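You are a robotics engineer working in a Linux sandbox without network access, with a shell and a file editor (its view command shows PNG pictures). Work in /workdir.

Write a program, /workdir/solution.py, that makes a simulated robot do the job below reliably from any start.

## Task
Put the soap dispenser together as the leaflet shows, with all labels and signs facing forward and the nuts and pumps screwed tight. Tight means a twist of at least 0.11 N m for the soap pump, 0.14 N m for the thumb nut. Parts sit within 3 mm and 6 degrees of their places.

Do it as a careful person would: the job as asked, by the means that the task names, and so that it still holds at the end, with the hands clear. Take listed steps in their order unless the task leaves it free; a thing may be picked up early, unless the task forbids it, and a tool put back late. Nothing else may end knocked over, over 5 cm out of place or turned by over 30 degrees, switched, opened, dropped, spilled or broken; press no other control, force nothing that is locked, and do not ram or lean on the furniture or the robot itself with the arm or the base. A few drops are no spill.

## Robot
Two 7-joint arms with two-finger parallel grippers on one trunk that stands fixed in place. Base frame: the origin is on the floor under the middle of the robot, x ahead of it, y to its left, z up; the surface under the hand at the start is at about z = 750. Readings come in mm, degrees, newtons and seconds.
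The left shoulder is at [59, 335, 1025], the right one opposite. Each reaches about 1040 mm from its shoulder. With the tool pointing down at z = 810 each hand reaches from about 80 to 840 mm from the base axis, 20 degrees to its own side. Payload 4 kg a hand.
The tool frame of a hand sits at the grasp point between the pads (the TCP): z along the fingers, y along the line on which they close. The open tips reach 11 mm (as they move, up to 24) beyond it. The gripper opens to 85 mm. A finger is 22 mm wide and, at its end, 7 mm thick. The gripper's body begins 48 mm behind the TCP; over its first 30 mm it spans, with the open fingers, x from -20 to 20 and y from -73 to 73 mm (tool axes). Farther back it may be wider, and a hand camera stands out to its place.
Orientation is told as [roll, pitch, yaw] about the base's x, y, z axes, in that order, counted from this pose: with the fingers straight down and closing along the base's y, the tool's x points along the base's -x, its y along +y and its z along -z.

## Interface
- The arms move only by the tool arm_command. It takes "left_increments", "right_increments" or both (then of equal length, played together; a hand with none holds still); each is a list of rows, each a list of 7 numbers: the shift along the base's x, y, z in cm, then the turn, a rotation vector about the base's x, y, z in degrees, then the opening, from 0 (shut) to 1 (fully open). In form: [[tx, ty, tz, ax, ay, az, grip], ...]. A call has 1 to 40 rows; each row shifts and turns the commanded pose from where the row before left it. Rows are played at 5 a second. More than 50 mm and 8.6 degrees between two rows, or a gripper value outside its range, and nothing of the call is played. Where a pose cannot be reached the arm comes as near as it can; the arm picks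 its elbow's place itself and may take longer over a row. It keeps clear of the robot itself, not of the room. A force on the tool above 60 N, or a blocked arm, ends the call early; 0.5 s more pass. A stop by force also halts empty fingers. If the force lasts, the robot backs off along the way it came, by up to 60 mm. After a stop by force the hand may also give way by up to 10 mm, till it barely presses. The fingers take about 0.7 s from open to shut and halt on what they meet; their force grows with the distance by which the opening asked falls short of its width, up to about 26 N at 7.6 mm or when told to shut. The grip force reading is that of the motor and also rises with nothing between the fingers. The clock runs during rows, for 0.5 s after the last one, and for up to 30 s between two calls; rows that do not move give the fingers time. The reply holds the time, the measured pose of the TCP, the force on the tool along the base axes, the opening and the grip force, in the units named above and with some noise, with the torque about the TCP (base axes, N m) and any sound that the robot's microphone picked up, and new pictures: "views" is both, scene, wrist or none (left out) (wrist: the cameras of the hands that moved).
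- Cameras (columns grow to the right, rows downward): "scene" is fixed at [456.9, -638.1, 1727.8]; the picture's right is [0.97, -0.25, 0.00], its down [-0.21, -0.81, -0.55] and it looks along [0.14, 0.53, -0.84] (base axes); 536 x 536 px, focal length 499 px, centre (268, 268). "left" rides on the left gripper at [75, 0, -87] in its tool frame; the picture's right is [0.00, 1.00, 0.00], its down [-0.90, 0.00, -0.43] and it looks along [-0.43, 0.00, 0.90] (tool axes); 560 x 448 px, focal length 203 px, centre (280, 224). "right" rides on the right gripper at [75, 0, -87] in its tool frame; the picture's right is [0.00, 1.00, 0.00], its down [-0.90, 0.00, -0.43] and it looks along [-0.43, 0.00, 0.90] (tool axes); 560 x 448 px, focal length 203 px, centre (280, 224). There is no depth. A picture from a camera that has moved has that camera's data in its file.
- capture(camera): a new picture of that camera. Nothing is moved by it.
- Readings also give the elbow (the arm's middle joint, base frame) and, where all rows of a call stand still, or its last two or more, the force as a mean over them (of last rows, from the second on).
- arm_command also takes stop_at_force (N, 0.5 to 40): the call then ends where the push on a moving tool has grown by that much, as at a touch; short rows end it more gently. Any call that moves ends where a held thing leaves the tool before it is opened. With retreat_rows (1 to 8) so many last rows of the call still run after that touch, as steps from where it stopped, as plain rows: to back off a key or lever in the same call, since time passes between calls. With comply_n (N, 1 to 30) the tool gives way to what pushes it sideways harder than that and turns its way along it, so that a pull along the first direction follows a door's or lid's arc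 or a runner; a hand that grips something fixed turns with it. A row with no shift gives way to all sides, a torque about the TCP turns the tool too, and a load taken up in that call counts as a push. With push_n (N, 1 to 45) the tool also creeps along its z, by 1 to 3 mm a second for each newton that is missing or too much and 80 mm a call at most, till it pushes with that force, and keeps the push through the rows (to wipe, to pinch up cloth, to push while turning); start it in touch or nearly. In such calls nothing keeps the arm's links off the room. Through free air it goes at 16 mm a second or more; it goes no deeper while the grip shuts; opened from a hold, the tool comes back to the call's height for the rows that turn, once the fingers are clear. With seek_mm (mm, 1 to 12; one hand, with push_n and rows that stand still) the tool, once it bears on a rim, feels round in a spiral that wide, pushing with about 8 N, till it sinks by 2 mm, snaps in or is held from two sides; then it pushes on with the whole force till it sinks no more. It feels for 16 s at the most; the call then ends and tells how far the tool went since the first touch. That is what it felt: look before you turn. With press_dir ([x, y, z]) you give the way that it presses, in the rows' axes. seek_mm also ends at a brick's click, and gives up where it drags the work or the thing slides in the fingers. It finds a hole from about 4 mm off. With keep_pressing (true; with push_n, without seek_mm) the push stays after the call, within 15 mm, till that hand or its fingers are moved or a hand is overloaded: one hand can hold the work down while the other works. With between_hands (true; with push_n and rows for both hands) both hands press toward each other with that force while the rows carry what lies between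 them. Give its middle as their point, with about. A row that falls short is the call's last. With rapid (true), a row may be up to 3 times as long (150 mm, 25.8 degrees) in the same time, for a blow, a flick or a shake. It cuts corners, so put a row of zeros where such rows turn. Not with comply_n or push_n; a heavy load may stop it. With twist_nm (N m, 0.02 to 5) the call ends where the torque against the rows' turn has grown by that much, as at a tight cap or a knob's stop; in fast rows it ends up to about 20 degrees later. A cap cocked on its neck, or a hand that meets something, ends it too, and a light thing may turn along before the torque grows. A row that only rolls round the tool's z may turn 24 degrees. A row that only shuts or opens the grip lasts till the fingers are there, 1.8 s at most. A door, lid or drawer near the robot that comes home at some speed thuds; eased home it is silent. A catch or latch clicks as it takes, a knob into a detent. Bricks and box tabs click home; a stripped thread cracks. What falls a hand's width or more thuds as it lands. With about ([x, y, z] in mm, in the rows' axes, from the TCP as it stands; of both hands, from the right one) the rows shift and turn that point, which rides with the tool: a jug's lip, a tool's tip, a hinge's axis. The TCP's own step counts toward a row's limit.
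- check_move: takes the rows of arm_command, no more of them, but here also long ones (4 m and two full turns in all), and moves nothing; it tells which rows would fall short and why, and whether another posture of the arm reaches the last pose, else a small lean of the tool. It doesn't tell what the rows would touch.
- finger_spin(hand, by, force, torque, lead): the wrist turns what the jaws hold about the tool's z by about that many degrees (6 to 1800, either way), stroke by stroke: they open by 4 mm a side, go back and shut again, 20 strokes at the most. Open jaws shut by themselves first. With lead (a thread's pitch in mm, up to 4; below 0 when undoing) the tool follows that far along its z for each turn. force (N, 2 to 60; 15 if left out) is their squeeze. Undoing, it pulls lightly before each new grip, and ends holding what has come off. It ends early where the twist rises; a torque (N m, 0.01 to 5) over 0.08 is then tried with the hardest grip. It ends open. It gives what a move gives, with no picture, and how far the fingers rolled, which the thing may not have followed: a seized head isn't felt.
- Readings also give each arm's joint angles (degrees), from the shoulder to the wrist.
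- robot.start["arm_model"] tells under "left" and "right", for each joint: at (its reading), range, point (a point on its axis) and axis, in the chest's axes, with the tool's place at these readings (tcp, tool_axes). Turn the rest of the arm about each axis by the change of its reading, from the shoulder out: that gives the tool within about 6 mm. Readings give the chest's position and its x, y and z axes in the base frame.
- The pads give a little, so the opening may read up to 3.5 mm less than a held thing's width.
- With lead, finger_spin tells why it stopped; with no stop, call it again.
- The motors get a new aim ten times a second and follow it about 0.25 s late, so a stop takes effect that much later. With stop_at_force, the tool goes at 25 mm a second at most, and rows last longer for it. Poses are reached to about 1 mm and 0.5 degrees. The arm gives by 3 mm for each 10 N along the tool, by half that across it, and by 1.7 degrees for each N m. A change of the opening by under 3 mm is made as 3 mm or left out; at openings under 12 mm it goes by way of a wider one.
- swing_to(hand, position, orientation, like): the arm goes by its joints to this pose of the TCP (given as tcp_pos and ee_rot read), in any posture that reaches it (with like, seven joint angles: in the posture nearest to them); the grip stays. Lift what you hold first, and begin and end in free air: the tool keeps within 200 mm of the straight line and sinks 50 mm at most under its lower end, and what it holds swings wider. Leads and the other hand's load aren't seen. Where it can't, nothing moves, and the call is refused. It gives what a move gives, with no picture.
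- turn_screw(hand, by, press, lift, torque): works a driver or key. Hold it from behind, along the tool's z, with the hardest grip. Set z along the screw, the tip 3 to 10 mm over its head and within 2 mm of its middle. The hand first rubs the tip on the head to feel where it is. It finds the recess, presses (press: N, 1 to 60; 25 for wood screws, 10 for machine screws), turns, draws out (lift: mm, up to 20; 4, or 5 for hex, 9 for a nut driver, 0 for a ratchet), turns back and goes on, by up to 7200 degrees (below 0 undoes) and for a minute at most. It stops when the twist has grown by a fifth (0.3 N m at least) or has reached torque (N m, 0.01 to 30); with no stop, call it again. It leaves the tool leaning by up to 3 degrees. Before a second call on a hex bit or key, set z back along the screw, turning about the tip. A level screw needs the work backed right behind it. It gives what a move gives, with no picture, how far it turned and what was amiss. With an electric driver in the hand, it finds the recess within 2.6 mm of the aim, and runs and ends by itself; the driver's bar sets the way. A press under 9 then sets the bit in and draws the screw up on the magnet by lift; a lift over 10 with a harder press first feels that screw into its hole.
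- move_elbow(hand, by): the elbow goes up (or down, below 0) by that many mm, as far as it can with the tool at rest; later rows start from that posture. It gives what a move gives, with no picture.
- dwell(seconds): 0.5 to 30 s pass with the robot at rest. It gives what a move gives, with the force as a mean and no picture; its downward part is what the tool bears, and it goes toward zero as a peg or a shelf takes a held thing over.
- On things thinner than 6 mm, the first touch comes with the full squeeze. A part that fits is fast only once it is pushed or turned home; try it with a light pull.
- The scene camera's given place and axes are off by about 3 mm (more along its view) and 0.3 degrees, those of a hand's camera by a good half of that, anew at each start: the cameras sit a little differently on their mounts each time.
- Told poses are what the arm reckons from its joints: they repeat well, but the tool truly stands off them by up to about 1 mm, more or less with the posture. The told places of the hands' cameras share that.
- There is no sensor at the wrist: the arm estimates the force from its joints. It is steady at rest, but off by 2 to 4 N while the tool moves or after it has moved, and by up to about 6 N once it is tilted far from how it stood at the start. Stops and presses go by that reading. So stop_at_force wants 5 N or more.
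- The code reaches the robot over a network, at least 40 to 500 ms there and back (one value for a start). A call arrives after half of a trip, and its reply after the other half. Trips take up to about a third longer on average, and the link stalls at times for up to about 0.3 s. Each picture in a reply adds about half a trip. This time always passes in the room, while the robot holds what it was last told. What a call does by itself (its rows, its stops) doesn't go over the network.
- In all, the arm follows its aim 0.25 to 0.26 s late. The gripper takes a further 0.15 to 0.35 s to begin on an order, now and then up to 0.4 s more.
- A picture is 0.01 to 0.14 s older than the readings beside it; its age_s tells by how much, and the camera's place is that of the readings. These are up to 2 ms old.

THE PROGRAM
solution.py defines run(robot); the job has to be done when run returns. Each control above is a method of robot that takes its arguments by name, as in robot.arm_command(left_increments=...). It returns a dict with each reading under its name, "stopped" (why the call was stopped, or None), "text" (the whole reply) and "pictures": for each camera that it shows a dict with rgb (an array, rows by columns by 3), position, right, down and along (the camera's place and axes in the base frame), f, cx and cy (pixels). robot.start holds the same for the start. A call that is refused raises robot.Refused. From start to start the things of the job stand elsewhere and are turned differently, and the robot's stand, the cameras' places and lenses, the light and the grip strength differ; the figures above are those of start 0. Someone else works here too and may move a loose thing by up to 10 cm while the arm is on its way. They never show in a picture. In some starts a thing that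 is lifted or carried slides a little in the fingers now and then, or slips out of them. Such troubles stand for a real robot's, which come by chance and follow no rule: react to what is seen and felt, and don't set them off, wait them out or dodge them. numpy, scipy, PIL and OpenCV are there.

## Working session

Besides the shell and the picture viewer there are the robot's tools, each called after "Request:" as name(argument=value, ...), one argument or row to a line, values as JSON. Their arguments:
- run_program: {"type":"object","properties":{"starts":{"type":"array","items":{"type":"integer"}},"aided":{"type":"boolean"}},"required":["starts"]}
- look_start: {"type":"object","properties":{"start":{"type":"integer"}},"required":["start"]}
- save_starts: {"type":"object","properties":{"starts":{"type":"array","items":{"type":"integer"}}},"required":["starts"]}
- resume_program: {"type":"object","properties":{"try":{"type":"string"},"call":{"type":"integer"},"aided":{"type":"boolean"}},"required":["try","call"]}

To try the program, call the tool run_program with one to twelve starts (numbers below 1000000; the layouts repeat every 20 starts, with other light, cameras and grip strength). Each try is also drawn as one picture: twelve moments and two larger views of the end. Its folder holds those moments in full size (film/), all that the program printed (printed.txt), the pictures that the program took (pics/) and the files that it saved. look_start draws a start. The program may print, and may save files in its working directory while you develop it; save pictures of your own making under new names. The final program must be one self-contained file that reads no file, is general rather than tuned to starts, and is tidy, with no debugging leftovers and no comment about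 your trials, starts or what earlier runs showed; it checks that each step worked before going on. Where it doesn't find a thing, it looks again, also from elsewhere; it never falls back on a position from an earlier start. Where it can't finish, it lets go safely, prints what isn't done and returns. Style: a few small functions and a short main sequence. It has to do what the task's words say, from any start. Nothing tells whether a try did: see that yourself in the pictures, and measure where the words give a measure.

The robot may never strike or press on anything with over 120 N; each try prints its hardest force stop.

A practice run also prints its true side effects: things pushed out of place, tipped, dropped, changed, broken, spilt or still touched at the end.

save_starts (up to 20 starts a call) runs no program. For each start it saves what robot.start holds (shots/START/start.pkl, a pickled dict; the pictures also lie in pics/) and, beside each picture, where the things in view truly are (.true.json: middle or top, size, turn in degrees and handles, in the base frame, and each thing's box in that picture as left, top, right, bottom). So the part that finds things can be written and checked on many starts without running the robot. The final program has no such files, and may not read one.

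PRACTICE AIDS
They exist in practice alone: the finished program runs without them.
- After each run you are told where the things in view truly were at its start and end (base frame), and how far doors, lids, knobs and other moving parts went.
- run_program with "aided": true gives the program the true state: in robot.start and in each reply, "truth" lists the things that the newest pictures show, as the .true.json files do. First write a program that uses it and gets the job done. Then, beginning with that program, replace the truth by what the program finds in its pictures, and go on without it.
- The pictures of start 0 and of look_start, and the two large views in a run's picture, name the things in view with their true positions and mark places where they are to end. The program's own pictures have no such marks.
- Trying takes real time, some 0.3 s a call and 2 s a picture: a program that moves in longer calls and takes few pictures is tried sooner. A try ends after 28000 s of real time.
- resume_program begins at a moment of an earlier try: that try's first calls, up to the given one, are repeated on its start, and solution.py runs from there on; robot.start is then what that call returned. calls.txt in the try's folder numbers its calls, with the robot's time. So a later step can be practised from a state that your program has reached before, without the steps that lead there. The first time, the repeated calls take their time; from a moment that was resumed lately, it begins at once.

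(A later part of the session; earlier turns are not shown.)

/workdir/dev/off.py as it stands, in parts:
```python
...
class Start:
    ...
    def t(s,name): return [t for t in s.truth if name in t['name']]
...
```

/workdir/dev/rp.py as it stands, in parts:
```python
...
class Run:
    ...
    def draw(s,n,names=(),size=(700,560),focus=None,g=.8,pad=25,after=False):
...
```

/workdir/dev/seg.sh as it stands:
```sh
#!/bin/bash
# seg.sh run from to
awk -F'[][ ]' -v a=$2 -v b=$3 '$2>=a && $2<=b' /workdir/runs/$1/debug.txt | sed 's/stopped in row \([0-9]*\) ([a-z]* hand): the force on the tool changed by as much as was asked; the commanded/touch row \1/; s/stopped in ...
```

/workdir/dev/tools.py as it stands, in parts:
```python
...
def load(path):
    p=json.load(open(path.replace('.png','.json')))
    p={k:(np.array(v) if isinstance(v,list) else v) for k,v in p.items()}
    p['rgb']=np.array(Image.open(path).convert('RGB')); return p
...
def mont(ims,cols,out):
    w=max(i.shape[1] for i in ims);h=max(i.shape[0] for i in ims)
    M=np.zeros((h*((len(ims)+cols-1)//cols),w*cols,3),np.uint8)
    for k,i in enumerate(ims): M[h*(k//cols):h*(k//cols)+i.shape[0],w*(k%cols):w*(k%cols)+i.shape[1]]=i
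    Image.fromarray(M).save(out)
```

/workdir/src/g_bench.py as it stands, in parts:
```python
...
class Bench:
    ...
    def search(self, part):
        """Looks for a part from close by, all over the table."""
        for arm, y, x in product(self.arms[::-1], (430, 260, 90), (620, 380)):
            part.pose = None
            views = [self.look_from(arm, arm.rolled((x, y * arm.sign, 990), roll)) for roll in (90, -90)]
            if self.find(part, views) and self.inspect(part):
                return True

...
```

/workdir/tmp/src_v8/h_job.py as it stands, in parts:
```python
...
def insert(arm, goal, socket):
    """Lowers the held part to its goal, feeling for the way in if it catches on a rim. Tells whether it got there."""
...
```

```bash
cd /workdir && dev/seg.sh 053_start92 30 85 200 | grep -v "unwind\|   ->\|IN_PLACE\|refill board" | head -60; echo; dev/seg.sh 053_start92 268 300 200 | grep -v "unwind\|   ->\|IN_PLACE\|pump board" | head -40
```

```text
[30 89s]  look l 361.6,-34.5,975.1 lean -0,-0 yaw 3 roll -110/-120
[30 89s]   find stand 6 v True q 0.71/0.71 n1 361.9,-35.1,750.0 y90.7 t0.0 ERR [ 1.9 -0.1  0.5] y-0 T0 0.5s
[30 89s]   find pump board 6 v True q 0.83/0.83 n1 387.5,-395.1,750.0 y-96.3 t0.0 ERR [-0.5 -0.1  0. ] y-0 T0 0.2s
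[30 89s]   find leaflet 6 v True q 0.76/0.76 n2 696.0,-64.1,750.0 y-86.4 t0.0 ERR [1.  0.9 0. ] y-0 T0 4.4s
[30 89s]   find shampoo refill 6 v True q 0.16/0.68 n8 459.5,143.6,777.0 y0.9 t90.0 ERR [-0.4  0.2 -1. ] y180 T90 5.5s
[30 89s]   find conditioner refill 6 v True q 0.71/0.71 n8 445.8,348.7,757.6 y84.3 t0.0 ERR [0.8 0.7 0.1] y179 T0 4.8s
[30 89s]   find body wash refill 6 v True q 0.80/0.80 n8 465.8,270.6,757.5 y3.3 t0.0 ERR [ 0.8  0.6 -0. ] y90 T0 4.9s
[30 89s]   find lock plate 6 v True q 0.81/0.81 n8 526.4,-33.4,769.4 y92.7 t0.0 ERR [ 0.4 -0.4 -0.6] y180 T0 5.4s
[30 89s]   find left thumb nut 6 v True q 0.97/0.97 n12 485.0,-240.6,750.0 y0.2 t0.0 ERR [ 0.  -0.6  0. ] y132 T0 3.3s
[30 89s]   find right thumb nut 6 v True q 0.00/0.47 n12 286.2,-290.2,752.5 y0.0 t0.0 ERR [ 1.2 -1.2 -1.5] y94 T86 2.2s
[30 89s]   find shampoo pump 6 v True q 0.71/0.71 n6 434.9,-329.8,868.3 y-96.8 t0.0 ERR [0.4 0.1 0.3] y-1 T0 1.2s
[30 89s]   find conditioner pump 6 v True q 0.00/0.69 n6 419.6,-469.0,868.5 y-96.4 t0.0 ERR [ 0.1 -0.1  0.5] y-0 T0 1.0s
[30 89s]   find body wash pump 6 v True q 0.00/0.64 n6 427.3,-399.4,868.2 y-96.7 t0.0 ERR [ 0.9 -0.5  0.2] y-1 T0 1.0s
[30 89s]   find shampoo sign 6 v True q 0.00/0.84 n3 330.8,270.8,758.0 y-90.0 t0.0 ERR [ 0.8  0.8 -0. ] y-0 T0 0.9s
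[30 89s]   find conditioner sign 6 v True q 0.00/0.93 n3 330.8,198.8,758.0 y-90.1 t0.0 ERR [ 0.8  0.8 -0. ] y-0 T0 0.9s
[30 89s]   find body wash sign 6 v True q 0.89/0.89 n3 330.8,342.8,758.0 y-90.0 t0.0 ERR [ 0.8  0.8 -0. ] y-0 T0 0.9s
[30 89s]   orient shampoo refill True  m 0 -0 8 0 459.5,143.6,777.0 y-179.1 t90.0 ERR [-0.4  0.2 -1. ] y-0 T90
[30 89s]   orient conditioner refill False  m -2 0 0 0 445.8,348.7,757.6 y-5.7 t0.0 ERR [0.8 0.7 0.1] y89 T0
[30 89s]   orient body wash refill False  m -3 -1 -0 0 465.8,270.6,757.5 y-86.7 t0.0 ERR [ 0.8  0.6 -0. ] y0 T0
[30 89s]   orient left thumb nut True 97 97 97 97 m 0 0 0 0 0 485.1,-240.6,750.0 y0.3 t0.0 ERR [ 0.1 -0.6  0. ] y132 T0
[30 89s]   orient right thumb nut False 56 55 55 55 m 0 0 0 0 0 279.9,-288.5,761.0 y86.9 t90.0 ERR [ 1.8  0.2 -0. ] y-179 T86
[30 89s]   orient shampoo pump True 71 63 62 62 m 0 0 0 0 0 434.9,-329.8,868.3 y-96.8 t0.0 ERR [0.4 0.1 0.3] y-1 T0
[30 89s]   orient conditioner pump True 69 61 60 59 m 0 0 0 0 0 419.6,-469.0,868.6 y-96.5 t0.0 ERR [ 0.1 -0.1  0.6] y-0 T0
[30 89s]   orient body wash pump True 64 59 58 58 m 0 0 0 0 0 427.3,-399.4,868.3 y-96.7 t0.0 ERR [ 0.9 -0.5  0.3] y-1 T0
[30 89s]   orient shampoo sign True  m 0 -3 330.8,270.8,758.0 y-90.0 t0.0 ERR [ 0.8  0.8 -0. ] y-0 T0
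[30 89s]   orient conditioner sign True  m 0 -3 330.8,198.8,758.0 y-90.1 t0.0 ERR [ 0.8  0.8 -0. ] y-0 T0
[30 89s]   orient body wash sign False  m 0 -3 330.8,342.8,758.0 y-90.0 t0.0 ERR [ 0.8  0.8 -0. ] y-0 T0
[30 89s] ===== done survey True
[30 89s] ===== shampoo refill
[32 127s]  look l 485.3,132.5,975.4 lean -0,-0 yaw -114 roll 82/99
[34 134s]  look l 407.4,51.9,975.7 lean 0,-0 yaw 27 roll -102/-107
[34 134s]   find shampoo refill 2 v True q 0.62/0.62 n1 460.0,143.2,776.9 y-179.1 t90.0 ERR [ 0.1 -0.2 -1.1] y-0 T90 0.2s
[34 134s]   orient shampoo refill True  m 8 -0 0 0 460.0,143.2,776.9 y-179.1 t90.0 ERR [ 0.1 -0.2 -1.1] y-0 T90
[39 149s]  look r 462.6,45.8,970.7 lean 15,0 yaw -89 roll 52/54
[39 149s]   find shampoo refill 1 v True q 0.78/0.78 n1 459.1,143.7,774.0 y-179.0 t90.0 ERR [-0.8  0.2 -4. ] y-0 T90 0.1s
[42 159s]  look r 461.9,46.6,835.4 lean 15,0 yaw -89 roll 53/58
[42 159s]   find shampoo refill 2 v True q 0.69/0.69 n1 456.5,143.1,769.3 y-178.3 t85.7 ERR [-2.  -0.2 -3.7] y1 T90 0.2s
[45 165s] TROUBLE the fingers did not close on it @ grasp<pick<advance<persist<assemble<run
[50 175s]  look l 484.0,130.7,975.4 lean -0,-0 yaw -114 roll 78/98
[52 183s]  look l 406.1,49.1,976.0 lean 0,-0 yaw 26 roll -107/-107
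[52 183s]   find shampoo refill 2 v True q 0.59/0.59 n1 459.2,144.0,776.7 y-177.2 t90.0 ERR [ 0.5 -0.4 -1.3] y1 T90 0.3s
[52 183s]   orient shampoo refill True  m 8 -1 0 0 459.2,144.0,776.7 y-177.2 t90.0 ERR [ 0.5 -0.4 -1.3] y1 T90
[55 192s]  look l 461.3,114.1,972.0 lean 15,1 yaw 93 roll -48/-41
[55 192s]   find shampoo refill 1 v True q 0.71/0.71 n1 459.1,144.1,776.9 y-177.4 t90.0 ERR [ 0.2 -0.4 -1.1] y1 T90 0.1s
[58 201s]  look l 461.2,114.7,837.8 lean 15,1 yaw 93 roll -43/-35
[58 201s]   find shampoo refill 2 v True q 0.56/0.56 n1 459.1,144.2,776.8 y-177.4 t90.0 ERR [ 0.2 -0.2 -1.2] y1 T90 0.2s
[61 208s] TROUBLE the fingers did not close on it @ grasp<pick<advance<persist<assemble<run
[64 215s]  look l 486.4,133.0,975.8 lean -0,0 yaw -114 roll 76/98
[66 223s]  look l 408.1,51.2,976.0 lean -0,-0 yaw 26 roll -108/-107
[66 223s]   find shampoo refill 2 v True q 0.68/0.68 n1 460.6,144.0,777.5 y-178.2 t90.0 ERR [ 0.7 -0.4 -0.5] y-0 T90 0.3s
[66 223s]   orient shampoo refill True  m 8 0 0 0 460.6,144.0,777.5 y-178.2 t90.0 ERR [ 0.7 -0.4 -0.5] y-0 T90
[71 239s]  look r 459.4,47.3,978.3 lean 16,-9 yaw 93 roll -110/-131
[71 239s]   find shampoo refill 1 v True q 0.78/0.78 n1 460.0,144.7,777.1 y-178.3 t90.0 ERR [-0.   0.2 -1. ] y-0 T90 0.1s
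[74 248s]  look r 458.3,46.7,847.4 lean 15,-9 yaw 93 roll -100/-133
[74 248s]   find shampoo refill 2 v True q 0.78/0.78 n1 460.2,144.5,777.6 y-178.3 t90.0 ERR [ 0.1  0.  -0.4] y-0 T90 0.2s
[77 256s]  picked shampoo refill r 458.5,47.4,833.5 lean 15,-9 yaw 93 roll -99/-133 gap 47.9
[80 263s]  look r 427.8,191.9,1046.8 lean 12,-74 yaw -171 roll -134/-133 held ERR [-0.2  0.5 -0.1] y-1 T0
[83 273s]  look r 428.5,191.1,889.1 lean 12,-74 yaw -170 roll -157/-153 held ERR [-0.3 -0.4  0.4] y-0 T0
[83 273s]  insert goal 428.6,191.2,855.3 aim err [-0.1 -0.1 -0.1] [-0.1 -0.  -0. ]
[84 278s]    > r touch row 20 [428.8, 191.7, 855.0] F [2.2, 0.1, 0.4] [-0.05, 0.49, -0.01] gap 47.9

[268 771s]    > r touch row 10 [347.5, -159.8, 908.9] F [0.4, -0.3, -0.1] [-0.15, 0.08, 0.21] gap 21.6
[268 771s]  inserted True [-0.5 -0.3 -0.1] [-0.1 -0.   0.1]
[268 771s]  let go r 347.5,-159.8,908.9 lean -1,-0 yaw -149 roll -3/-11 -125.3,16.5,132.4 y-89.9 t0.1
[273 780s]  look r 369.9,-216.0,974.6 lean 0,-0 yaw 112 roll -86/-97
[275 787s]  look r 294.8,-131.7,974.6 lean -0,0 yaw -28 roll 109/103
[275 787s]   find stand 2 v True q 0.60/0.60 n1 361.7,-35.0,750.0 y90.7 t0.0 ERR [1.7 0.  0.5] y-0 T0 0.1s
[275 787s]   find left thumb nut 2 v True q 0.00/0.77 n13 409.1,-143.0,758.0 y0.2 t0.0 ERR [ 1.1  3.  -4. ] y-165 T180 1.2s
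[275 787s]   orient left thumb nut True 84 78 78 78 m 0 0 0 0 0 408.9,-143.8,771.4 y0.3 t180.0 ERR [ 0.9  2.2 -4.6] y-165 T180
[278 808s]  look r 422.9,-157.9,972.9 lean 34,29 yaw 130 roll -33/-46
[278 808s]   find left thumb nut 1 v True q 0.75/0.75 n1 406.0,-143.9,771.4 y1.1 t180.0 ERR [-2.   2.1 -4.6] y-164 T180 0.1s
[281 818s]  look r 418.5,-157.8,810.4 lean 34,30 yaw 131 roll -19/-33
[281 818s]   find left thumb nut 2 v True q 0.55/0.55 n1 405.9,-144.1,771.4 y-0.5 t180.0 ERR [-2.1  1.9 -4.6] y-165 T180 0.1s
[282 821s]    > r touch row 9  [418.1, -158.8, 786.0] F [1.6, -1.5, 1.1] [-0.14, 0.09, 0.01] gap 32.5
[282 821s] TROUBLE the fingers met something @ grasp<pick<advance<persist<assemble<run
[285 826s]  look r 432.2,-197.9,975.3 lean 0,-0 yaw 116 roll -75/-92
[287 831s]  look r 447.8,-101.0,975.2 lean -0,-0 yaw -134 roll 16/7
[287 831s]   find stand 2 v True q 0.71/0.71 n1 361.4,-35.0,750.0 y90.9 t0.0 ERR [1.4 0.  0.5] y-0 T0 0.2s
[287 831s]   find left thumb nut 2 v True q 0.82/0.82 n1 408.3,-146.1,776.2 y-0.2 t180.0 ERR [ 0.3 -0.1  0.2] y-165 T180 0.2s
[287 831s]   orient left thumb nut True 84 84 83 83 m 8 0 0 0 0 408.5,-146.3,777.1 y-0.0 t180.0 ERR [ 0.5 -0.3  1.1] y-165 T180
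[290 850s]  look r 423.8,-148.8,975.2 lean 5,30 yaw 170 roll -19/-30
[290 850s]   find left thumb nut 1 v True q 0.71/0.71 n1 409.2,-146.6,777.4 y-0.2 t180.0 ERR [ 1.2 -0.6  1.4] y-165 T180 0.1s
[293 860s]  look r 424.6,-149.4,817.6 lean 5,29 yaw 170 roll -12/-26
[293 860s]   find left thumb nut 2 v True q 0.76/0.76 n1 409.2,-146.6,777.5 y-0.7 t180.0 ERR [ 1.2 -0.6  1.5] y-166 T180 0.1s
[296 866s]  picked left thumb nut r 423.8,-149.2,794.1 lean 6,29 yaw 169 roll -12/-26 gap 22.1
[299 875s]  look r 320.5,-474.8,975.8 lean 60,-4 yaw -99 roll 152/145 held ERR [ 0.  -1.9  0.9] y-0 T90
```

```bash
cd /workdir && dev/seg.sh 053_start101 360 425 200 | grep -v "unwind\|   ->\|IN_PLACE\|pump board" | head -70
```

```text
[360 958s]    > r  the right tool went since the first touch: [-5.7, 2.0, -2.0] [443.4, 12.8, 911.5] F [-0.5, -2.9, 5.6] [0.02, -0.08, 0.02] gap 21.6
[361 959s]  inserted True [-8.2  6.8 -5.9] [ 0.4 -0.2  0.1]
[361 959s]  let go r 440.8,16.9,905.6 lean -12,-9 yaw -56 roll 47/60 132.6,23.5,126.6 y90.1 t0.4
[366 970s]  look r 470.9,-37.1,974.5 lean -0,-0 yaw 120 roll -98/-102
[368 977s]  look r 384.2,35.0,974.1 lean 0,-0 yaw -20 roll 82/105
[368 977s]   find stand 2 v True q 0.46/0.62 n3 470.7,-115.5,750.0 y92.0 t0.0 ERR [1.7 1.5 0.5] y-0 T0 2.7s
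[368 977s]   find right thumb nut 2 v True q 0.50/0.50 n13 441.8,16.0,875.7 y-178.2 t0.0 ERR [-0.2  2.  -5.3] y-50 T40 1.4s
[368 977s]   orient right thumb nut False 55 54 53 52 m 0 0 0 0 0 433.0,14.7,881.6 y88.9 t90.0 ERR [-2.   0.5 -6.4] y-143 T40
[370 988s]  look r 481.3,61.7,975.9 lean 0,0 yaw -130 roll -6/2
[370 988s]   find stand 3 v True q 0.61/0.61 n1 470.9,-115.4,750.0 y92.0 t0.0 ERR [1.9 1.6 0.5] y0 T0 0.3s
[370 988s]   find right thumb nut 3 v True q 0.45/0.46 n13 432.4,14.7,881.0 y88.5 t90.0 ERR [-2.6  0.5 -7. ] y-143 T40 2.3s
[370 988s]   orient right thumb nut True 50 49 49 49 m 6 0 0 0 0 432.3,14.6,881.6 y85.5 t90.0 ERR [-2.7  0.1 -6.4] y-146 T40
[373 1018s]  look r 441.9,13.4,973.2 lean 0,0 yaw 176 roll -55/-53
[373 1018s]   find right thumb nut 1 v True q 0.51/0.58 n13 441.2,14.4,876.1 y0.3 t0.0 ERR [-0.8  0.4 -4.9] y128 T40 1.0s
[373 1018s] TROUBLE the right thumb nut has been moved @ home_in<approach<pick<advance<persist<assemble
[375 1022s]  look r 471.6,-38.5,975.8 lean -0,-0 yaw 120 roll -98/-102
[377 1029s]  look r 385.4,33.8,976.7 lean 0,-0 yaw -20 roll 82/105
[377 1029s]   find stand 2 v True q 0.62/0.62 n1 471.1,-115.5,750.0 y92.2 t0.0 ERR [2.1 1.5 0.5] y0 T0 0.2s
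[377 1029s]   find right thumb nut 2 v True q 0.46/0.51 n13 440.5,14.3,875.5 y0.5 t0.0 ERR [-1.5  0.3 -5.5] y129 T40 2.1s
[377 1029s]   orient right thumb nut False 56 56 51 49 m 0 0 0 0 0 433.3,13.7,882.2 y87.9 t90.0 ERR [-1.7 -0.5 -5.8] y-144 T40
[379 1038s]  look r 481.0,60.6,974.7 lean 0,0 yaw -130 roll -6/2
[379 1038s]   find stand 3 v True q 0.61/0.61 n1 471.2,-115.5,750.0 y92.1 t0.0 ERR [2.2 1.5 0.5] y0 T0 0.3s
[379 1038s]   find right thumb nut 3 v True q 0.47/0.47 n13 433.0,13.5,882.8 y87.6 t90.0 ERR [-2.  -0.8 -5.2] y-144 T40 2.4s
[379 1038s]   orient right thumb nut True 52 50 49 48 m 6 0 0 0 0 432.9,13.4,882.9 y87.1 t90.0 ERR [-2.1 -0.9 -5.1] y-145 T40
[382 1070s]  look r 448.1,15.8,979.1 lean -9,16 yaw -4 roll 113/132
[382 1070s]   find right thumb nut 1 v True q 0.49/0.64 n13 444.1,12.6,876.2 y-0.7 t0.0 ERR [ 2.1 -1.4 -4.8] y127 T40 1.0s
[382 1070s] TROUBLE the right thumb nut has been moved @ home_in<approach<pick<advance<persist<assemble
[384 1079s]  look r 472.4,-41.0,976.0 lean 0,-0 yaw 119 roll -97/-102
[386 1086s]  look r 388.8,34.9,976.1 lean 0,0 yaw -21 roll 84/105
[386 1086s]   find stand 2 v True q 0.62/0.62 n1 471.1,-115.6,750.0 y92.2 t0.0 ERR [2.1 1.4 0.5] y0 T0 0.2s
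[386 1086s]   find right thumb nut 2 v True q 0.47/0.47 n13 444.2,12.5,876.3 y-0.8 t0.0 ERR [ 2.2 -1.5 -4.7] y127 T40 2.1s
[386 1086s]   orient right thumb nut False 54 54 53 51 m 0 0 0 0 0 438.5,10.1,883.1 y117.0 t90.0 ERR [ 2.8 -0.7 -4.9] y-115 T40
[388 1096s]  look r 483.3,59.3,975.8 lean 0,-0 yaw -130 roll -5/2
[388 1096s]   find stand 3 v True q 0.61/0.61 n1 471.1,-115.5,750.0 y92.2 t0.0 ERR [2.1 1.5 0.5] y0 T0 0.3s
[388 1096s]   find right thumb nut 3 v True q 0.48/0.48 n13 436.6,9.9,884.7 y118.1 t90.0 ERR [ 0.8 -0.8 -3.3] y-114 T40 3.4s
[388 1096s]   orient right thumb nut False 63 61 54 52 m 0 0 0 0 0 444.8,11.5,882.1 y-149.4 t34.7 ERR [ 0.7  0.8 -0.2] y-21 T40
[390 1106s]  look r 434.5,73.4,961.1 lean 0,0 yaw -81 roll 33/47
[390 1106s]   find stand 4 v True q 0.60/0.60 n1 471.0,-115.4,750.0 y92.1 t0.0 ERR [2.  1.6 0.5] y0 T0 0.4s
[390 1106s]   find right thumb nut 4 v True q 0.66/0.66 n1 444.9,11.5,882.3 y-148.9 t34.8 ERR [0.7 0.8 0. ] y-21 T40 0.2s
[390 1106s]   orient right thumb nut True 66 62 62 60 m 0 0 0 0 0 444.9,11.5,882.3 y-148.6 t34.9 ERR [0.7 0.8 0. ] y-21 T40
[394 1136s]  look r 436.5,25.0,975.5 lean -29,-20 yaw -59 roll 42/49
[394 1136s]   find right thumb nut 1 v True q 0.48/0.48 n13 443.8,10.3,882.6 y-147.8 t42.8 ERR [-0.3  0.6 -0.2] y-20 T40 1.1s
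[394 1136s] TROUBLE the right thumb nut has been moved @ home_in<approach<pick<advance<persist<assemble
[394 1136s] ===== done right thumb nut False
[394 1136s] ===== right thumb nut
[396 1144s]  look r 472.3,-36.8,975.2 lean 0,0 yaw 120 roll -98/-102
[398 1151s]  look r 386.4,36.3,975.3 lean -0,-0 yaw -20 roll 83/105
[398 1151s]   find stand 2 v True q 0.63/0.63 n1 470.9,-115.6,750.0 y92.2 t0.0 ERR [1.9 1.4 0.5] y0 T0 0.2s
[398 1151s]   find right thumb nut 2 v True q 0.61/0.61 n1 445.0,10.9,882.4 y-144.3 t42.8 ERR [ 0.7  1.1 -0.5] y-16 T40 0.2s
[398 1151s]   orient right thumb nut False 63 61 60 57 m 0 0 0 0 0 445.4,11.0,882.2 y-141.2 t42.8 ERR [ 0.8  1.  -0.7] y-13 T40
[400 1158s]  look r 480.6,60.4,975.6 lean -0,-0 yaw -130 roll -6/2
[400 1158s]   find stand 3 v True q 0.62/0.62 n1 471.0,-115.5,750.0 y92.2 t0.0 ERR [2.  1.5 0.5] y0 T0 0.2s
[400 1158s]   find right thumb nut 3 v True q 0.60/0.60 n1 445.2,10.8,882.6 y-140.9 t42.6 ERR [ 0.6  0.8 -0.3] y-13 T40 0.1s
[400 1158s]   orient right thumb nut False 60 59 58 54 m 0 0 0 0 0 445.2,10.8,882.6 y-140.4 t42.4 ERR [ 0.6  0.7 -0.2] y-12 T40
[402 1165s]  look r 431.8,74.2,960.8 lean -0,-0 yaw -81 roll 33/46
[402 1165s]   find stand 4 v True q 0.62/0.62 n1 471.0,-115.5,750.0 y92.1 t0.0 ERR [2.  1.5 0.5] y0 T0 0.4s
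[402 1165s]   find right thumb nut 4 v True q 0.62/0.62 n1 445.3,10.6,882.7 y-139.6 t42.2 ERR [ 0.7  0.6 -0.1] y-12 T40 0.2s
[402 1165s]   orient right thumb nut True 61 59 59 51 m 0 0 0 0 0 445.3,10.7,882.7 y-138.9 t42.0 ERR [ 0.7  0.6 -0.1] y-11 T40
[406 1200s]  look r 435.8,24.0,977.1 lean -35,-24 yaw 133 roll -115/-121
[406 1200s]   find right thumb nut 1 v True q 0.63/0.63 n1 444.8,11.4,883.6 y-137.8 t41.9 ERR [0.1 1.3 0.8] y-10 T40 0.1s
[409 1205s]  look r 434.5,25.9,943.0 lean -34,-24 yaw 134 roll -118/-123
[409 1205s]   find right thumb nut 2 v True q 0.68/0.68 n1 444.8,11.7,884.2 y-138.3 t41.9 ERR [0.1 1.5 1.4] y-10 T40 0.1s
[412 1210s]  picked right thumb nut r 435.2,25.8,911.0 lean -34,-24 yaw 134 roll -120/-125 gap 21.6
[415 1216s]  look r 452.9,-330.5,976.1 lean -0,0 yaw -134 roll 16/37 held ERR [1.6 1.2 1.9] y-13 T2
[419 1228s]  look r 453.5,-329.7,795.8 lean -0,0 yaw -134 roll -0/31 held ERR [1.2 1.  1.6] y-13 T2
[419 1228s]  insert goal 453.6,-330.0,784.2 aim err [ 0.  -0.1 -0.9] [ 0.  -0.1 -0. ]
[420 1230s]    > r touch row 8  [453.6, -330.8, 786.3] F [-0.5, 0.2, 0.3] [-0.08, -0.05, 0.02] gap 21.6
[420 1230s]  inserted True [ 0.  -0.8  2.1] [ 0.1 -0.1  0. ]
[420 1230s]  let go r 453.6,-330.8,786.3 lean -0,0 yaw -134 roll -1/30 -214.8,25.5,10.1 y-136.5 t0.1
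[425 1240s]  look r 451.2,-391.0,974.4 lean 0,0 yaw 88 roll -93/-92
```

```bash
cd /workdir && cat > tmp/i2.py <<'E'
import sys,re,glob,collections
n=bad=0
for d in sorted(sum((glob.glob(f'/workdir/runs/{r}_*') for r in sys.argv[1:]),[])):
    name=None; st=None
    for l in open(d+'/debug.txt'):
        l=re.sub(r'\s+',' ',l)
        if m:=re.search(r' picked (.*) ([lr]) -?\d\S* lean (\S+)',l): name=m[1]; lean=m[2]+m[3]; st=None; feel=''
        if not name or 'nut' not in name: continue
        if m:=re.search(r'held ERR (\[.*\]) \S+ (T\d+)',l): held=m[1]+m[2]
        if m:=re.search(r'find stand .* ERR (\[.*\])',l): se=m[1]
        if m:=re.search(r'went since the first touch: (\[.*?\])',l): feel=m[1]
        if m:=re.search(r'inserted (\w+) (\[.*?\])',l): ins=m[2]
        if (m:=re.search(r'let go .* (-?\d+\.\d),(-?\d+\.\d),(\d+\.\d) y',l)) and abs(abs(float(m[1]))-125)<15 and float(m[3])>110: st=(l.split()[0],lean,'held',held,'stand',se,'ins',ins,feel)
        if st and (m:=re.search(r'IN_PLACE .*nut (\w+)',l)):
            n+=1
            if m[1]=='False' or st[-1]: bad+=m[1]=='False'; print(d.split('/')[-1],m[1],*st)
            st=None
print(bad,n)
E
python3 tmp/i2.py 042 043 049 050 051 052 053;  dev/seg.sh 053_start92 232 268 200 | grep -v "unwind\|   ->\|IN_PLACE\|pump board" | tail -22
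```

```text
042_start13 True [256 r-0,-0 held [-0.2 0.3 1.3]T0 stand [-0.7 1.4 0.5] ins [-0.6 -1.1 0.8] [-0.3, -0.3, -0.1]
043_start49 True [383 r-0,0 held [0.3 0.2 1.4]T0 stand [0.1 0.5 0.5] ins [-0.4 -0.5 1.3] [-0.3, -0.2, -0.1]
043_start51 True [354 r-23,-19 held [-0.1 0.2 0.2]T0 stand [0.2 1.9 0.5] ins [-2. -1.5 -2.1] [-2.6, -1.8, -4.3]
043_start64 True [383 r15,-0 held [-0.8 1. 0.7]T0 stand [ 0.4 -0.3 0.5] ins [-1.9 1.7 -0.3] [-2.0, 1.4, -3.7]
043_start65 True [209 r-0,0 held [ 0.3 -0.1 -0.7]T0 stand [0.4 0.2 0.5] ins [-1.6 -1.2 -1.6] [-1.9, -1.0, -3.6]
049_start80 True [206 r-17,-25 held [ 0.2 -0.3 -0.5]T0 stand [-0. 1. 0.5] ins [-0.9 -0.6 -1.1] [-0.6, -0.3, -0.5]
049_start82 True [424 r10,28 held [ 0.2 -0.4 -0.8]T0 stand [-1.1 0.5 0.5] ins [ 0.3 -0.7 -1.1] [0.2, -1.5, -3.4]
049_start90 False [299 l-30,2 held [-0.5 1.4 -2.5]T0 stand [0.2 0.6 0.5] ins [-0.1 -0.3 0.1] 
049_start91 True [331 r-43,-15 held [0.6 0. 0. ]T0 stand [-0.6 3.3 0.5] ins [-1.5 -1.7 -4.8] [-2.2, -2.0, -6.2]
053_start100 True [344 r0,-0 held [-1.2 -1.3 -0.6]T0 stand [ 0.8 -0.7 0.5] ins [-0.5 0.2 -1.5] [-0.2, -0.1, -2.7]
053_start101 False [218 r-14,-26 held [ 0.4 2.5 -2.1]T5 stand [1. 0.3 0.5] ins [ 0.3 -0.2 0.5] 
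053_start101 False [361 r13,7 held [ 0.6 0.7 -0.8]T0 stand [5.6 2.8 0.5] ins [-8.2 6.8 -5.9] [-5.7, 2.0, -2.0]
053_start110 True [235 r-0,-0 held [ 0.8 -1. -0.8]T0 stand [-0.8 0.1 0.5] ins [-0.4 -0.6 -1.1] [-0.4, -0.6, -2.8]
053_start92 False [268 r-0,-0 held [-1.2 -0.7 -3. ]T1 stand [ 1.5 -0.1 0.5] ins [-0.5 -0.3 -0.1] 
053_start94 True [312 r0,0 held [-0.6 -1.2 -1. ]T0 stand [-0.6 -1.4 0.5] ins [ 6.8 4.8 -1.9] [6.3, 4.6, -0.1]
053_start96 True [317 r-0,15 held [ 0.2 1.1 -0.2]T1 stand [-1.8 1.3 0.5] ins [-1.1 -1.1 -2.1] [-1.4, -1.1, -4.0]
4 88
[248 710s]   find stand 2 v True q 0.73/0.73 n1 361.4,-34.9,750.0 y90.7 t0.0 ERR [1.4 0.1 0.5] y-0 T0 0.2s
[248 710s]   find lock plate 2 v True q 0.89/0.89 n1 344.9,-35.0,868.0 y90.7 t0.0 ERR [ 0.9  0.  -0. ] y180 T0 0.2s
[248 710s] ===== done lock plate True
[248 710s] ===== left thumb nut
[250 719s]  look r 490.2,-299.9,975.2 lean 0,0 yaw 97 roll -77/-95
[252 727s]  look r 441.4,-198.9,975.8 lean 0,-0 yaw -43 roll 110/110
[252 727s]   find left thumb nut 2 v True q 0.95/0.95 n1 485.1,-240.2,750.0 y0.7 t0.0 ERR [ 0.1 -0.2  0. ] y133 T0 0.1s
[252 727s]   orient left thumb nut True 95 95 95 95 m 0 0 0 0 0 485.1,-240.2,750.0 y1.2 t0.0 ERR [ 0.1 -0.2  0. ] y133 T0
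[252 727s] PLAN left thumb nut right grip [   0.     0.    26.8   -0.     0.  -150. ]  to stand -125.0,16.0,132.5 y-90.0 t0.0 rolls 5 -11 6.4s
[255 742s]  look r 485.0,-240.4,973.3 lean 0,0 yaw -149 roll 19/12
[255 742s]   find left thumb nut 1 v True q 0.90/0.90 n1 484.8,-240.5,750.0 y0.8 t0.0 ERR [-0.2 -0.5  0. ] y133 T0 0.1s
[258 752s]  look r 484.7,-240.3,801.9 lean -0,-0 yaw -149 roll 19/6
[258 752s]   find left thumb nut 2 v True q 0.87/0.87 n1 484.7,-240.7,750.0 y0.5 t0.0 ERR [-0.3 -0.7  0. ] y132 T0 0.1s
[261 758s]  picked left thumb nut r 484.7,-240.8,783.8 lean -0,-0 yaw -149 roll 18/4 gap 21.6
[264 762s]  look r 346.6,-160.0,976.1 lean -0,0 yaw -149 roll -2/-10 HOLD change [-1.2  0.  -0.5] [-0.  -0.2 -0. ] held ERR [-1.4 -0.7 -2.4] y130 T1
[264 762s]   find stand 1 v True q 0.69/0.69 n1 361.4,-35.0,750.0 y90.6 t0.0 ERR [1.4 0.  0.5] y-0 T0 0.1s
[267 768s]  look r 347.8,-159.0,922.5 lean -0,0 yaw -149 roll -2/-11 held ERR [-1.2 -0.7 -3. ] y130 T1
[267 768s]   find stand 2 v True q 0.72/0.72 n1 361.5,-35.1,750.0 y90.7 t0.0 ERR [ 1.5 -0.1  0.5] y-0 T0 0.2s
[267 768s]  insert goal 348.0,-159.5,909.0 aim err [0.1 0.3 0.4] [-0.   0.2 -0.2]
[268 771s]    > r touch row 10 [347.5, -159.8, 908.9] F [0.4, -0.3, -0.1] [-0.15, 0.08, 0.21] gap 21.6
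[268 771s]  inserted True [-0.5 -0.3 -0.1] [-0.1 -0.   0.1]
[268 771s]  let go r 347.5,-159.8,908.9 lean -1,-0 yaw -149 roll -3/-11 -125.3,16.5,132.4 y-89.9 t0.1
```

```bash
cd /workdir && grep -E "^\[(30[0-9]|31[0-9]|32[0-2]) " runs/053_start94/debug.txt | grep -v "orient\|unwind\|  ->" | cut -c1-330 | tail -22; echo; grep -E "^\[(35[0-9]|36[01]) " runs/053_start101/debug.txt | grep -v "orient\|unwind\|  ->" | cut -c1-260
```

```text
[300 765s]  look r 484.5,-525.4,803.2 lean 0,-0 yaw 90 roll -48/-77
[300 765s]   find right thumb nut 2 v True q 0.82/0.82 n1 484.9,-525.1,750.0 y0.0 t0.0 ERR [-0.1 -0.1  0. ] y119 T0 0.1s
[303 770s]  picked right thumb nut r 484.4,-524.9,784.8 lean 0,0 yaw 90 roll -46/-77 gap 21.5
[306 777s]  look r 584.2,-146.1,978.3 lean 0,-0 yaw -142 roll 16/13 held ERR [ 0.3 -1.  -0.5] y119 T0
[306 777s]   find stand 1 v True q 0.83/0.83 n1 493.8,-58.3,750.0 y-51.0 t0.0 ERR [-0.2 -1.3  0.5] y0 T0 0.1s
[309 782s]  look r 585.3,-145.2,922.8 lean -0,-0 yaw -141 roll 16/13 held ERR [-0.6 -1.2 -1. ] y119 T0
[309 782s]   find stand 2 v True q 0.82/0.82 n1 493.4,-58.4,750.0 y-51.1 t0.0 ERR [-0.6 -1.4  0.5] y-0 T0 0.1s
[309 782s]  insert goal 584.4,-145.6,910.3 aim err [ 0.3  0.1 -0.3] [ 0.  -0.2 -0. ]
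[310 785s]    > arm_command r stopped in row 9 (right hand): the force on the tool changed by as much as was asked; the commanded  [585.3, -145.6, 911.8] F [0.5, 0.9, 0.8] [-0.2, 0.05, -0.02] gap 21.5
[311 802s]    > arm_command r  the right tool went since the first touch: [6.3, 4.6, -0.1] [590.5, -141.4, 908.9] F [-12.9, 5.4, 7.7] [-0.14, -0.13, -0.01] gap 21.5
[312 804s]  inserted True [ 6.8  4.8 -1.9] [ 0.3  0.4 -0. ]
[312 804s]  let go r 591.2,-140.8,908.4 lean 0,0 yaw -141 roll 16/13 125.3,24.3,130.6 y180.0 t0.5
[317 814s]  look r 597.8,-200.2,974.3 lean 0,0 yaw 96 roll -88/-103
[319 821s]  look r 547.7,-99.2,973.8 lean -0,-0 yaw -44 roll 96/105
[319 821s]   find stand 2 v True q 0.73/0.73 n1 493.9,-59.1,750.0 y-51.2 t0.0 ERR [-0.1 -1.1  0.5] y-0 T0 0.2s
[319 821s]   find right thumb nut 2 v True q 0.81/0.81 n1 584.7,-146.4,881.9 y128.7 t0.0 ERR [ 0.7 -0.4 -0.1] y117 T0 0.2s
[319 821s] IN_PLACE right thumb nut True [-0.  -0.   5.9] [ -0.    0.  179.9]
[319 821s] IN_PLACE right thumb nut True [-0.  -0.1  6.1] [ -0.   0. 180.]
[319 821s] IN_PLACE right thumb nut True [-0.  -0.1  6.1] [ -0.   0. 180.]
[319 821s] SCREW_NUT right thumb nut [-0.  -0.1  6.1] [ -0.   0. 180.]
[322 828s]  look r 584.1,-146.0,971.9 lean -0,-0 yaw -151 roll 7/4
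[322 828s]   find stand 1 v True q 0.84/0.84 n1 493.9,-59.0,750.0 y-51.0 t0.0 ERR [-0.1 -1.   0.5] y0 T0 0.1s

[352 922s]  picked right thumb nut r 582.8,-524.2,794.4 lean 13,7 yaw 119 roll -34/-37 gap 21.6
[355 930s]  look r 448.4,8.4,978.3 lean -12,-8 yaw -58 roll 51/63 held ERR [-0.1  0.7 -0.7] y-61 T0
[355 930s]   find stand 1 v True q 0.59/0.59 n1 472.6,-114.7,750.0 y93.1 t0.0 ERR [3.6 2.3 0.5] y1 T0 0.1s
[358 935s]  look r 449.2,10.6,924.2 lean -13,-8 yaw -57 roll 48/62 held ERR [ 0.6  0.7 -0.8] y-61 T0
[358 935s]   find stand 2 v True q 0.54/0.54 n3 474.6,-114.2,750.0 y94.2 t0.0 ERR [5.6 2.8 0.5] y2 T0 2.8s
[358 935s]  insert goal 449.0,10.1,911.5 aim err [-0.1  0.4 -0.1] [-0.1  0.2 -0. ]
[359 940s]    > arm_command r stopped in row 9 (right hand): the force on the tool changed by as much as was asked; the commanded  [449.0, 10.9, 913.4] F [-0.8, 0.2, 0.0] [-0.1, -0.11, 0.11] gap 21.6
[360 958s]    > arm_command r  the right tool went since the first touch: [-5.7, 2.0, -2.0] [443.4, 12.8, 911.5] F [-0.5, -2.9, 5.6] [0.02, -0.08, 0.02] gap 21.6
[361 959s]  inserted True [-8.2  6.8 -5.9] [ 0.4 -0.2  0.1]
[361 959s]  let go r 440.8,16.9,905.6 lean -12,-9 yaw -56 roll 47/60 132.6,23.5,126.6 y90.1 t0.4
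```

```bash
cd /workdir && python3 - <<'E'
import pickle
d=pickle.load(open('/workdir/runs/053_start92/looks.pkl','rb'))
for n,name,side,r in d['calls']:
    if n in (43,44,45,59,60,61,75,76,77): print(n,name,r[side+'_tcp_pos'],r[side+'_ee_rot'],r[side+'_ft_force'],r[side+'_ft_torque'],r[side+'_finger_gap'],r['stopped'])
for l in d['looks']:
    if l['n'] in (34,42,58,74): print(l['n'],[t for t in l['truth'] if 'shampoo refill' in t['name']], l['poses']['shampoo refill'][:3].round(2))
E
grep -E "PLAN shampoo refill" runs/053_start92/debug.txt | cut -c1-200
python3 - <<'E'
import sys; sys.path.insert(0,'/workdir/dev')
from rp import *
R=Run('053_start92')
mont([R.draw(n,['shampoo refill'],(460,400),'shampoo refill',after=True) for n in (32,34,42,58,71,74)],3)
E
```

```text
43 arm_command [462.4, 47.5, 804.6] [-4.9, 10.8, -89.0] [-0.3, -1.6, -0.5] [0.06, -0.06, -0.07] 58.5 None
44 arm_command [462.4, 47.6, 804.9] [-4.9, 10.8, -89.0] [-0.4, -1.7, -0.7] [0.1, -0.09, -0.09] 52.4 None
45 arm_command [462.4, 47.6, 805.0] [-4.9, 10.8, -89.0] [-0.5, -1.4, -0.9] [0.04, -0.11, -0.1] 58.5 None
59 arm_command [460.6, 114.7, 792.8] [0.0, -14.9, 92.8] [0.4, 1.8, 0.0] [-0.44, 0.08, -0.1] 58.5 None
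60 arm_command [460.7, 114.8, 793.5] [-0.1, -14.9, 92.5] [-0.4, 2.8, 0.4] [-0.52, -0.09, -0.23] 52.4 None
61 arm_command [460.5, 114.8, 792.5] [-0.1, -14.9, 92.5] [-0.2, 2.3, -0.4] [-0.48, -0.17, -0.08] 58.5 None
75 arm_command [457.9, 47.0, 804.4] [-10.1, -14.7, 94.4] [2.9, -1.8, 0.5] [0.19, 0.29, 0.0] 58.5 None
76 arm_command [457.9, 47.1, 804.7] [-10.2, -14.7, 94.4] [2.6, -2.1, 0.4] [0.22, 0.26, 0.03] 47.9 None
77 arm_command [458.5, 47.4, 833.5] [-10.2, -14.7, 94.4] [2.6, -0.2, -1.2] [-0.1, 0.51, -0.04] 47.9 None
34 [{'name': 'shampoo refill', 'centre': [461.0, 76.0, 778.0], 'size': [48.0, 48.0, 135.0], 'yaw': -179.0, 'tilt': 90, 'foot_top_z': [750.0, 806.0]}] [[-1.0000e+00 -0.0000e+00  2.0000e-02  4.5951e+02]
 [-2.0000e-02 -0.0000e+00 -1.0000e+00  1.4365e+02]
 [ 0.0000e+00 -1.0000e+00  0.0000e+00  7.7697e+02]]
42 [{'name': 'shampoo refill', 'centre': [461.0, 76.0, 778.0], 'size': [48.0, 48.0, 135.0], 'yaw': -179.0, 'tilt': 90, 'foot_top_z': [750.0, 806.0]}] [[-1.0000e+00 -0.0000e+00  2.0000e-02  4.5910e+02]
 [-2.0000e-02 -0.0000e+00 -1.0000e+00  1.4371e+02]
 [ 0.0000e+00 -1.0000e+00  0.0000e+00  7.7400e+02]]
58 [{'name': 'shampoo refill', 'centre': [462.0, 77.0, 778.0], 'size': [48.0, 48.0, 135.0], 'yaw': -178.0, 'tilt': 90, 'foot_top_z': [750.0, 806.0]}] [[-1.0000e+00  0.0000e+00  5.0000e-02  4.5915e+02]
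 [-5.0000e-02 -0.0000e+00 -1.0000e+00  1.4408e+02]
 [-0.0000e+00 -1.0000e+00  0.0000e+00  7.7690e+02]]
74 [{'name': 'shampoo refill', 'centre': [462.0, 77.0, 778.0], 'size': [48.0, 48.0, 135.0], 'yaw': -178.0, 'tilt': 90, 'foot_top_z': [750.0, 806.0]}] [[-9.8000e-01  1.7000e-01  3.0000e-02  4.5996e+02]
 [-3.0000e-02  1.0000e-02 -1.0000e+00  1.4466e+02]
 [-1.7000e-01 -9.9000e-01 -0.0000e+00  7.7706e+02]]
[34 134s] PLAN shampoo refill right grip [ -0.  -27.5  97.4  75.   -0.   90. ]  to refill board 75.0,0.0,8.0 y0.0 t0.0 rolls 59 30 2.5s
[52 183s] PLAN shampoo refill left grip [ -0.  -15.9  29.3  75.   -0.  -90. ]  to refill board 75.0,50.0,8.0 y90.0 t0.0 rolls -33 159 3.1s
[66 223s] PLAN shampoo refill right grip [ -0.  -27.5  97.4  75.   -0.  -90. ]  to refill board 75.0,50.0,8.0 y9.6 t0.0 rolls -132 -157 3.8s
[102 327s] PLAN shampoo refill left grip [ -0.    0.  133.2  -0.   -0.  -45. ]  to stand -70.0,16.0,12.0 y0.0 t0.0 rolls 83 -71 1.9s
```

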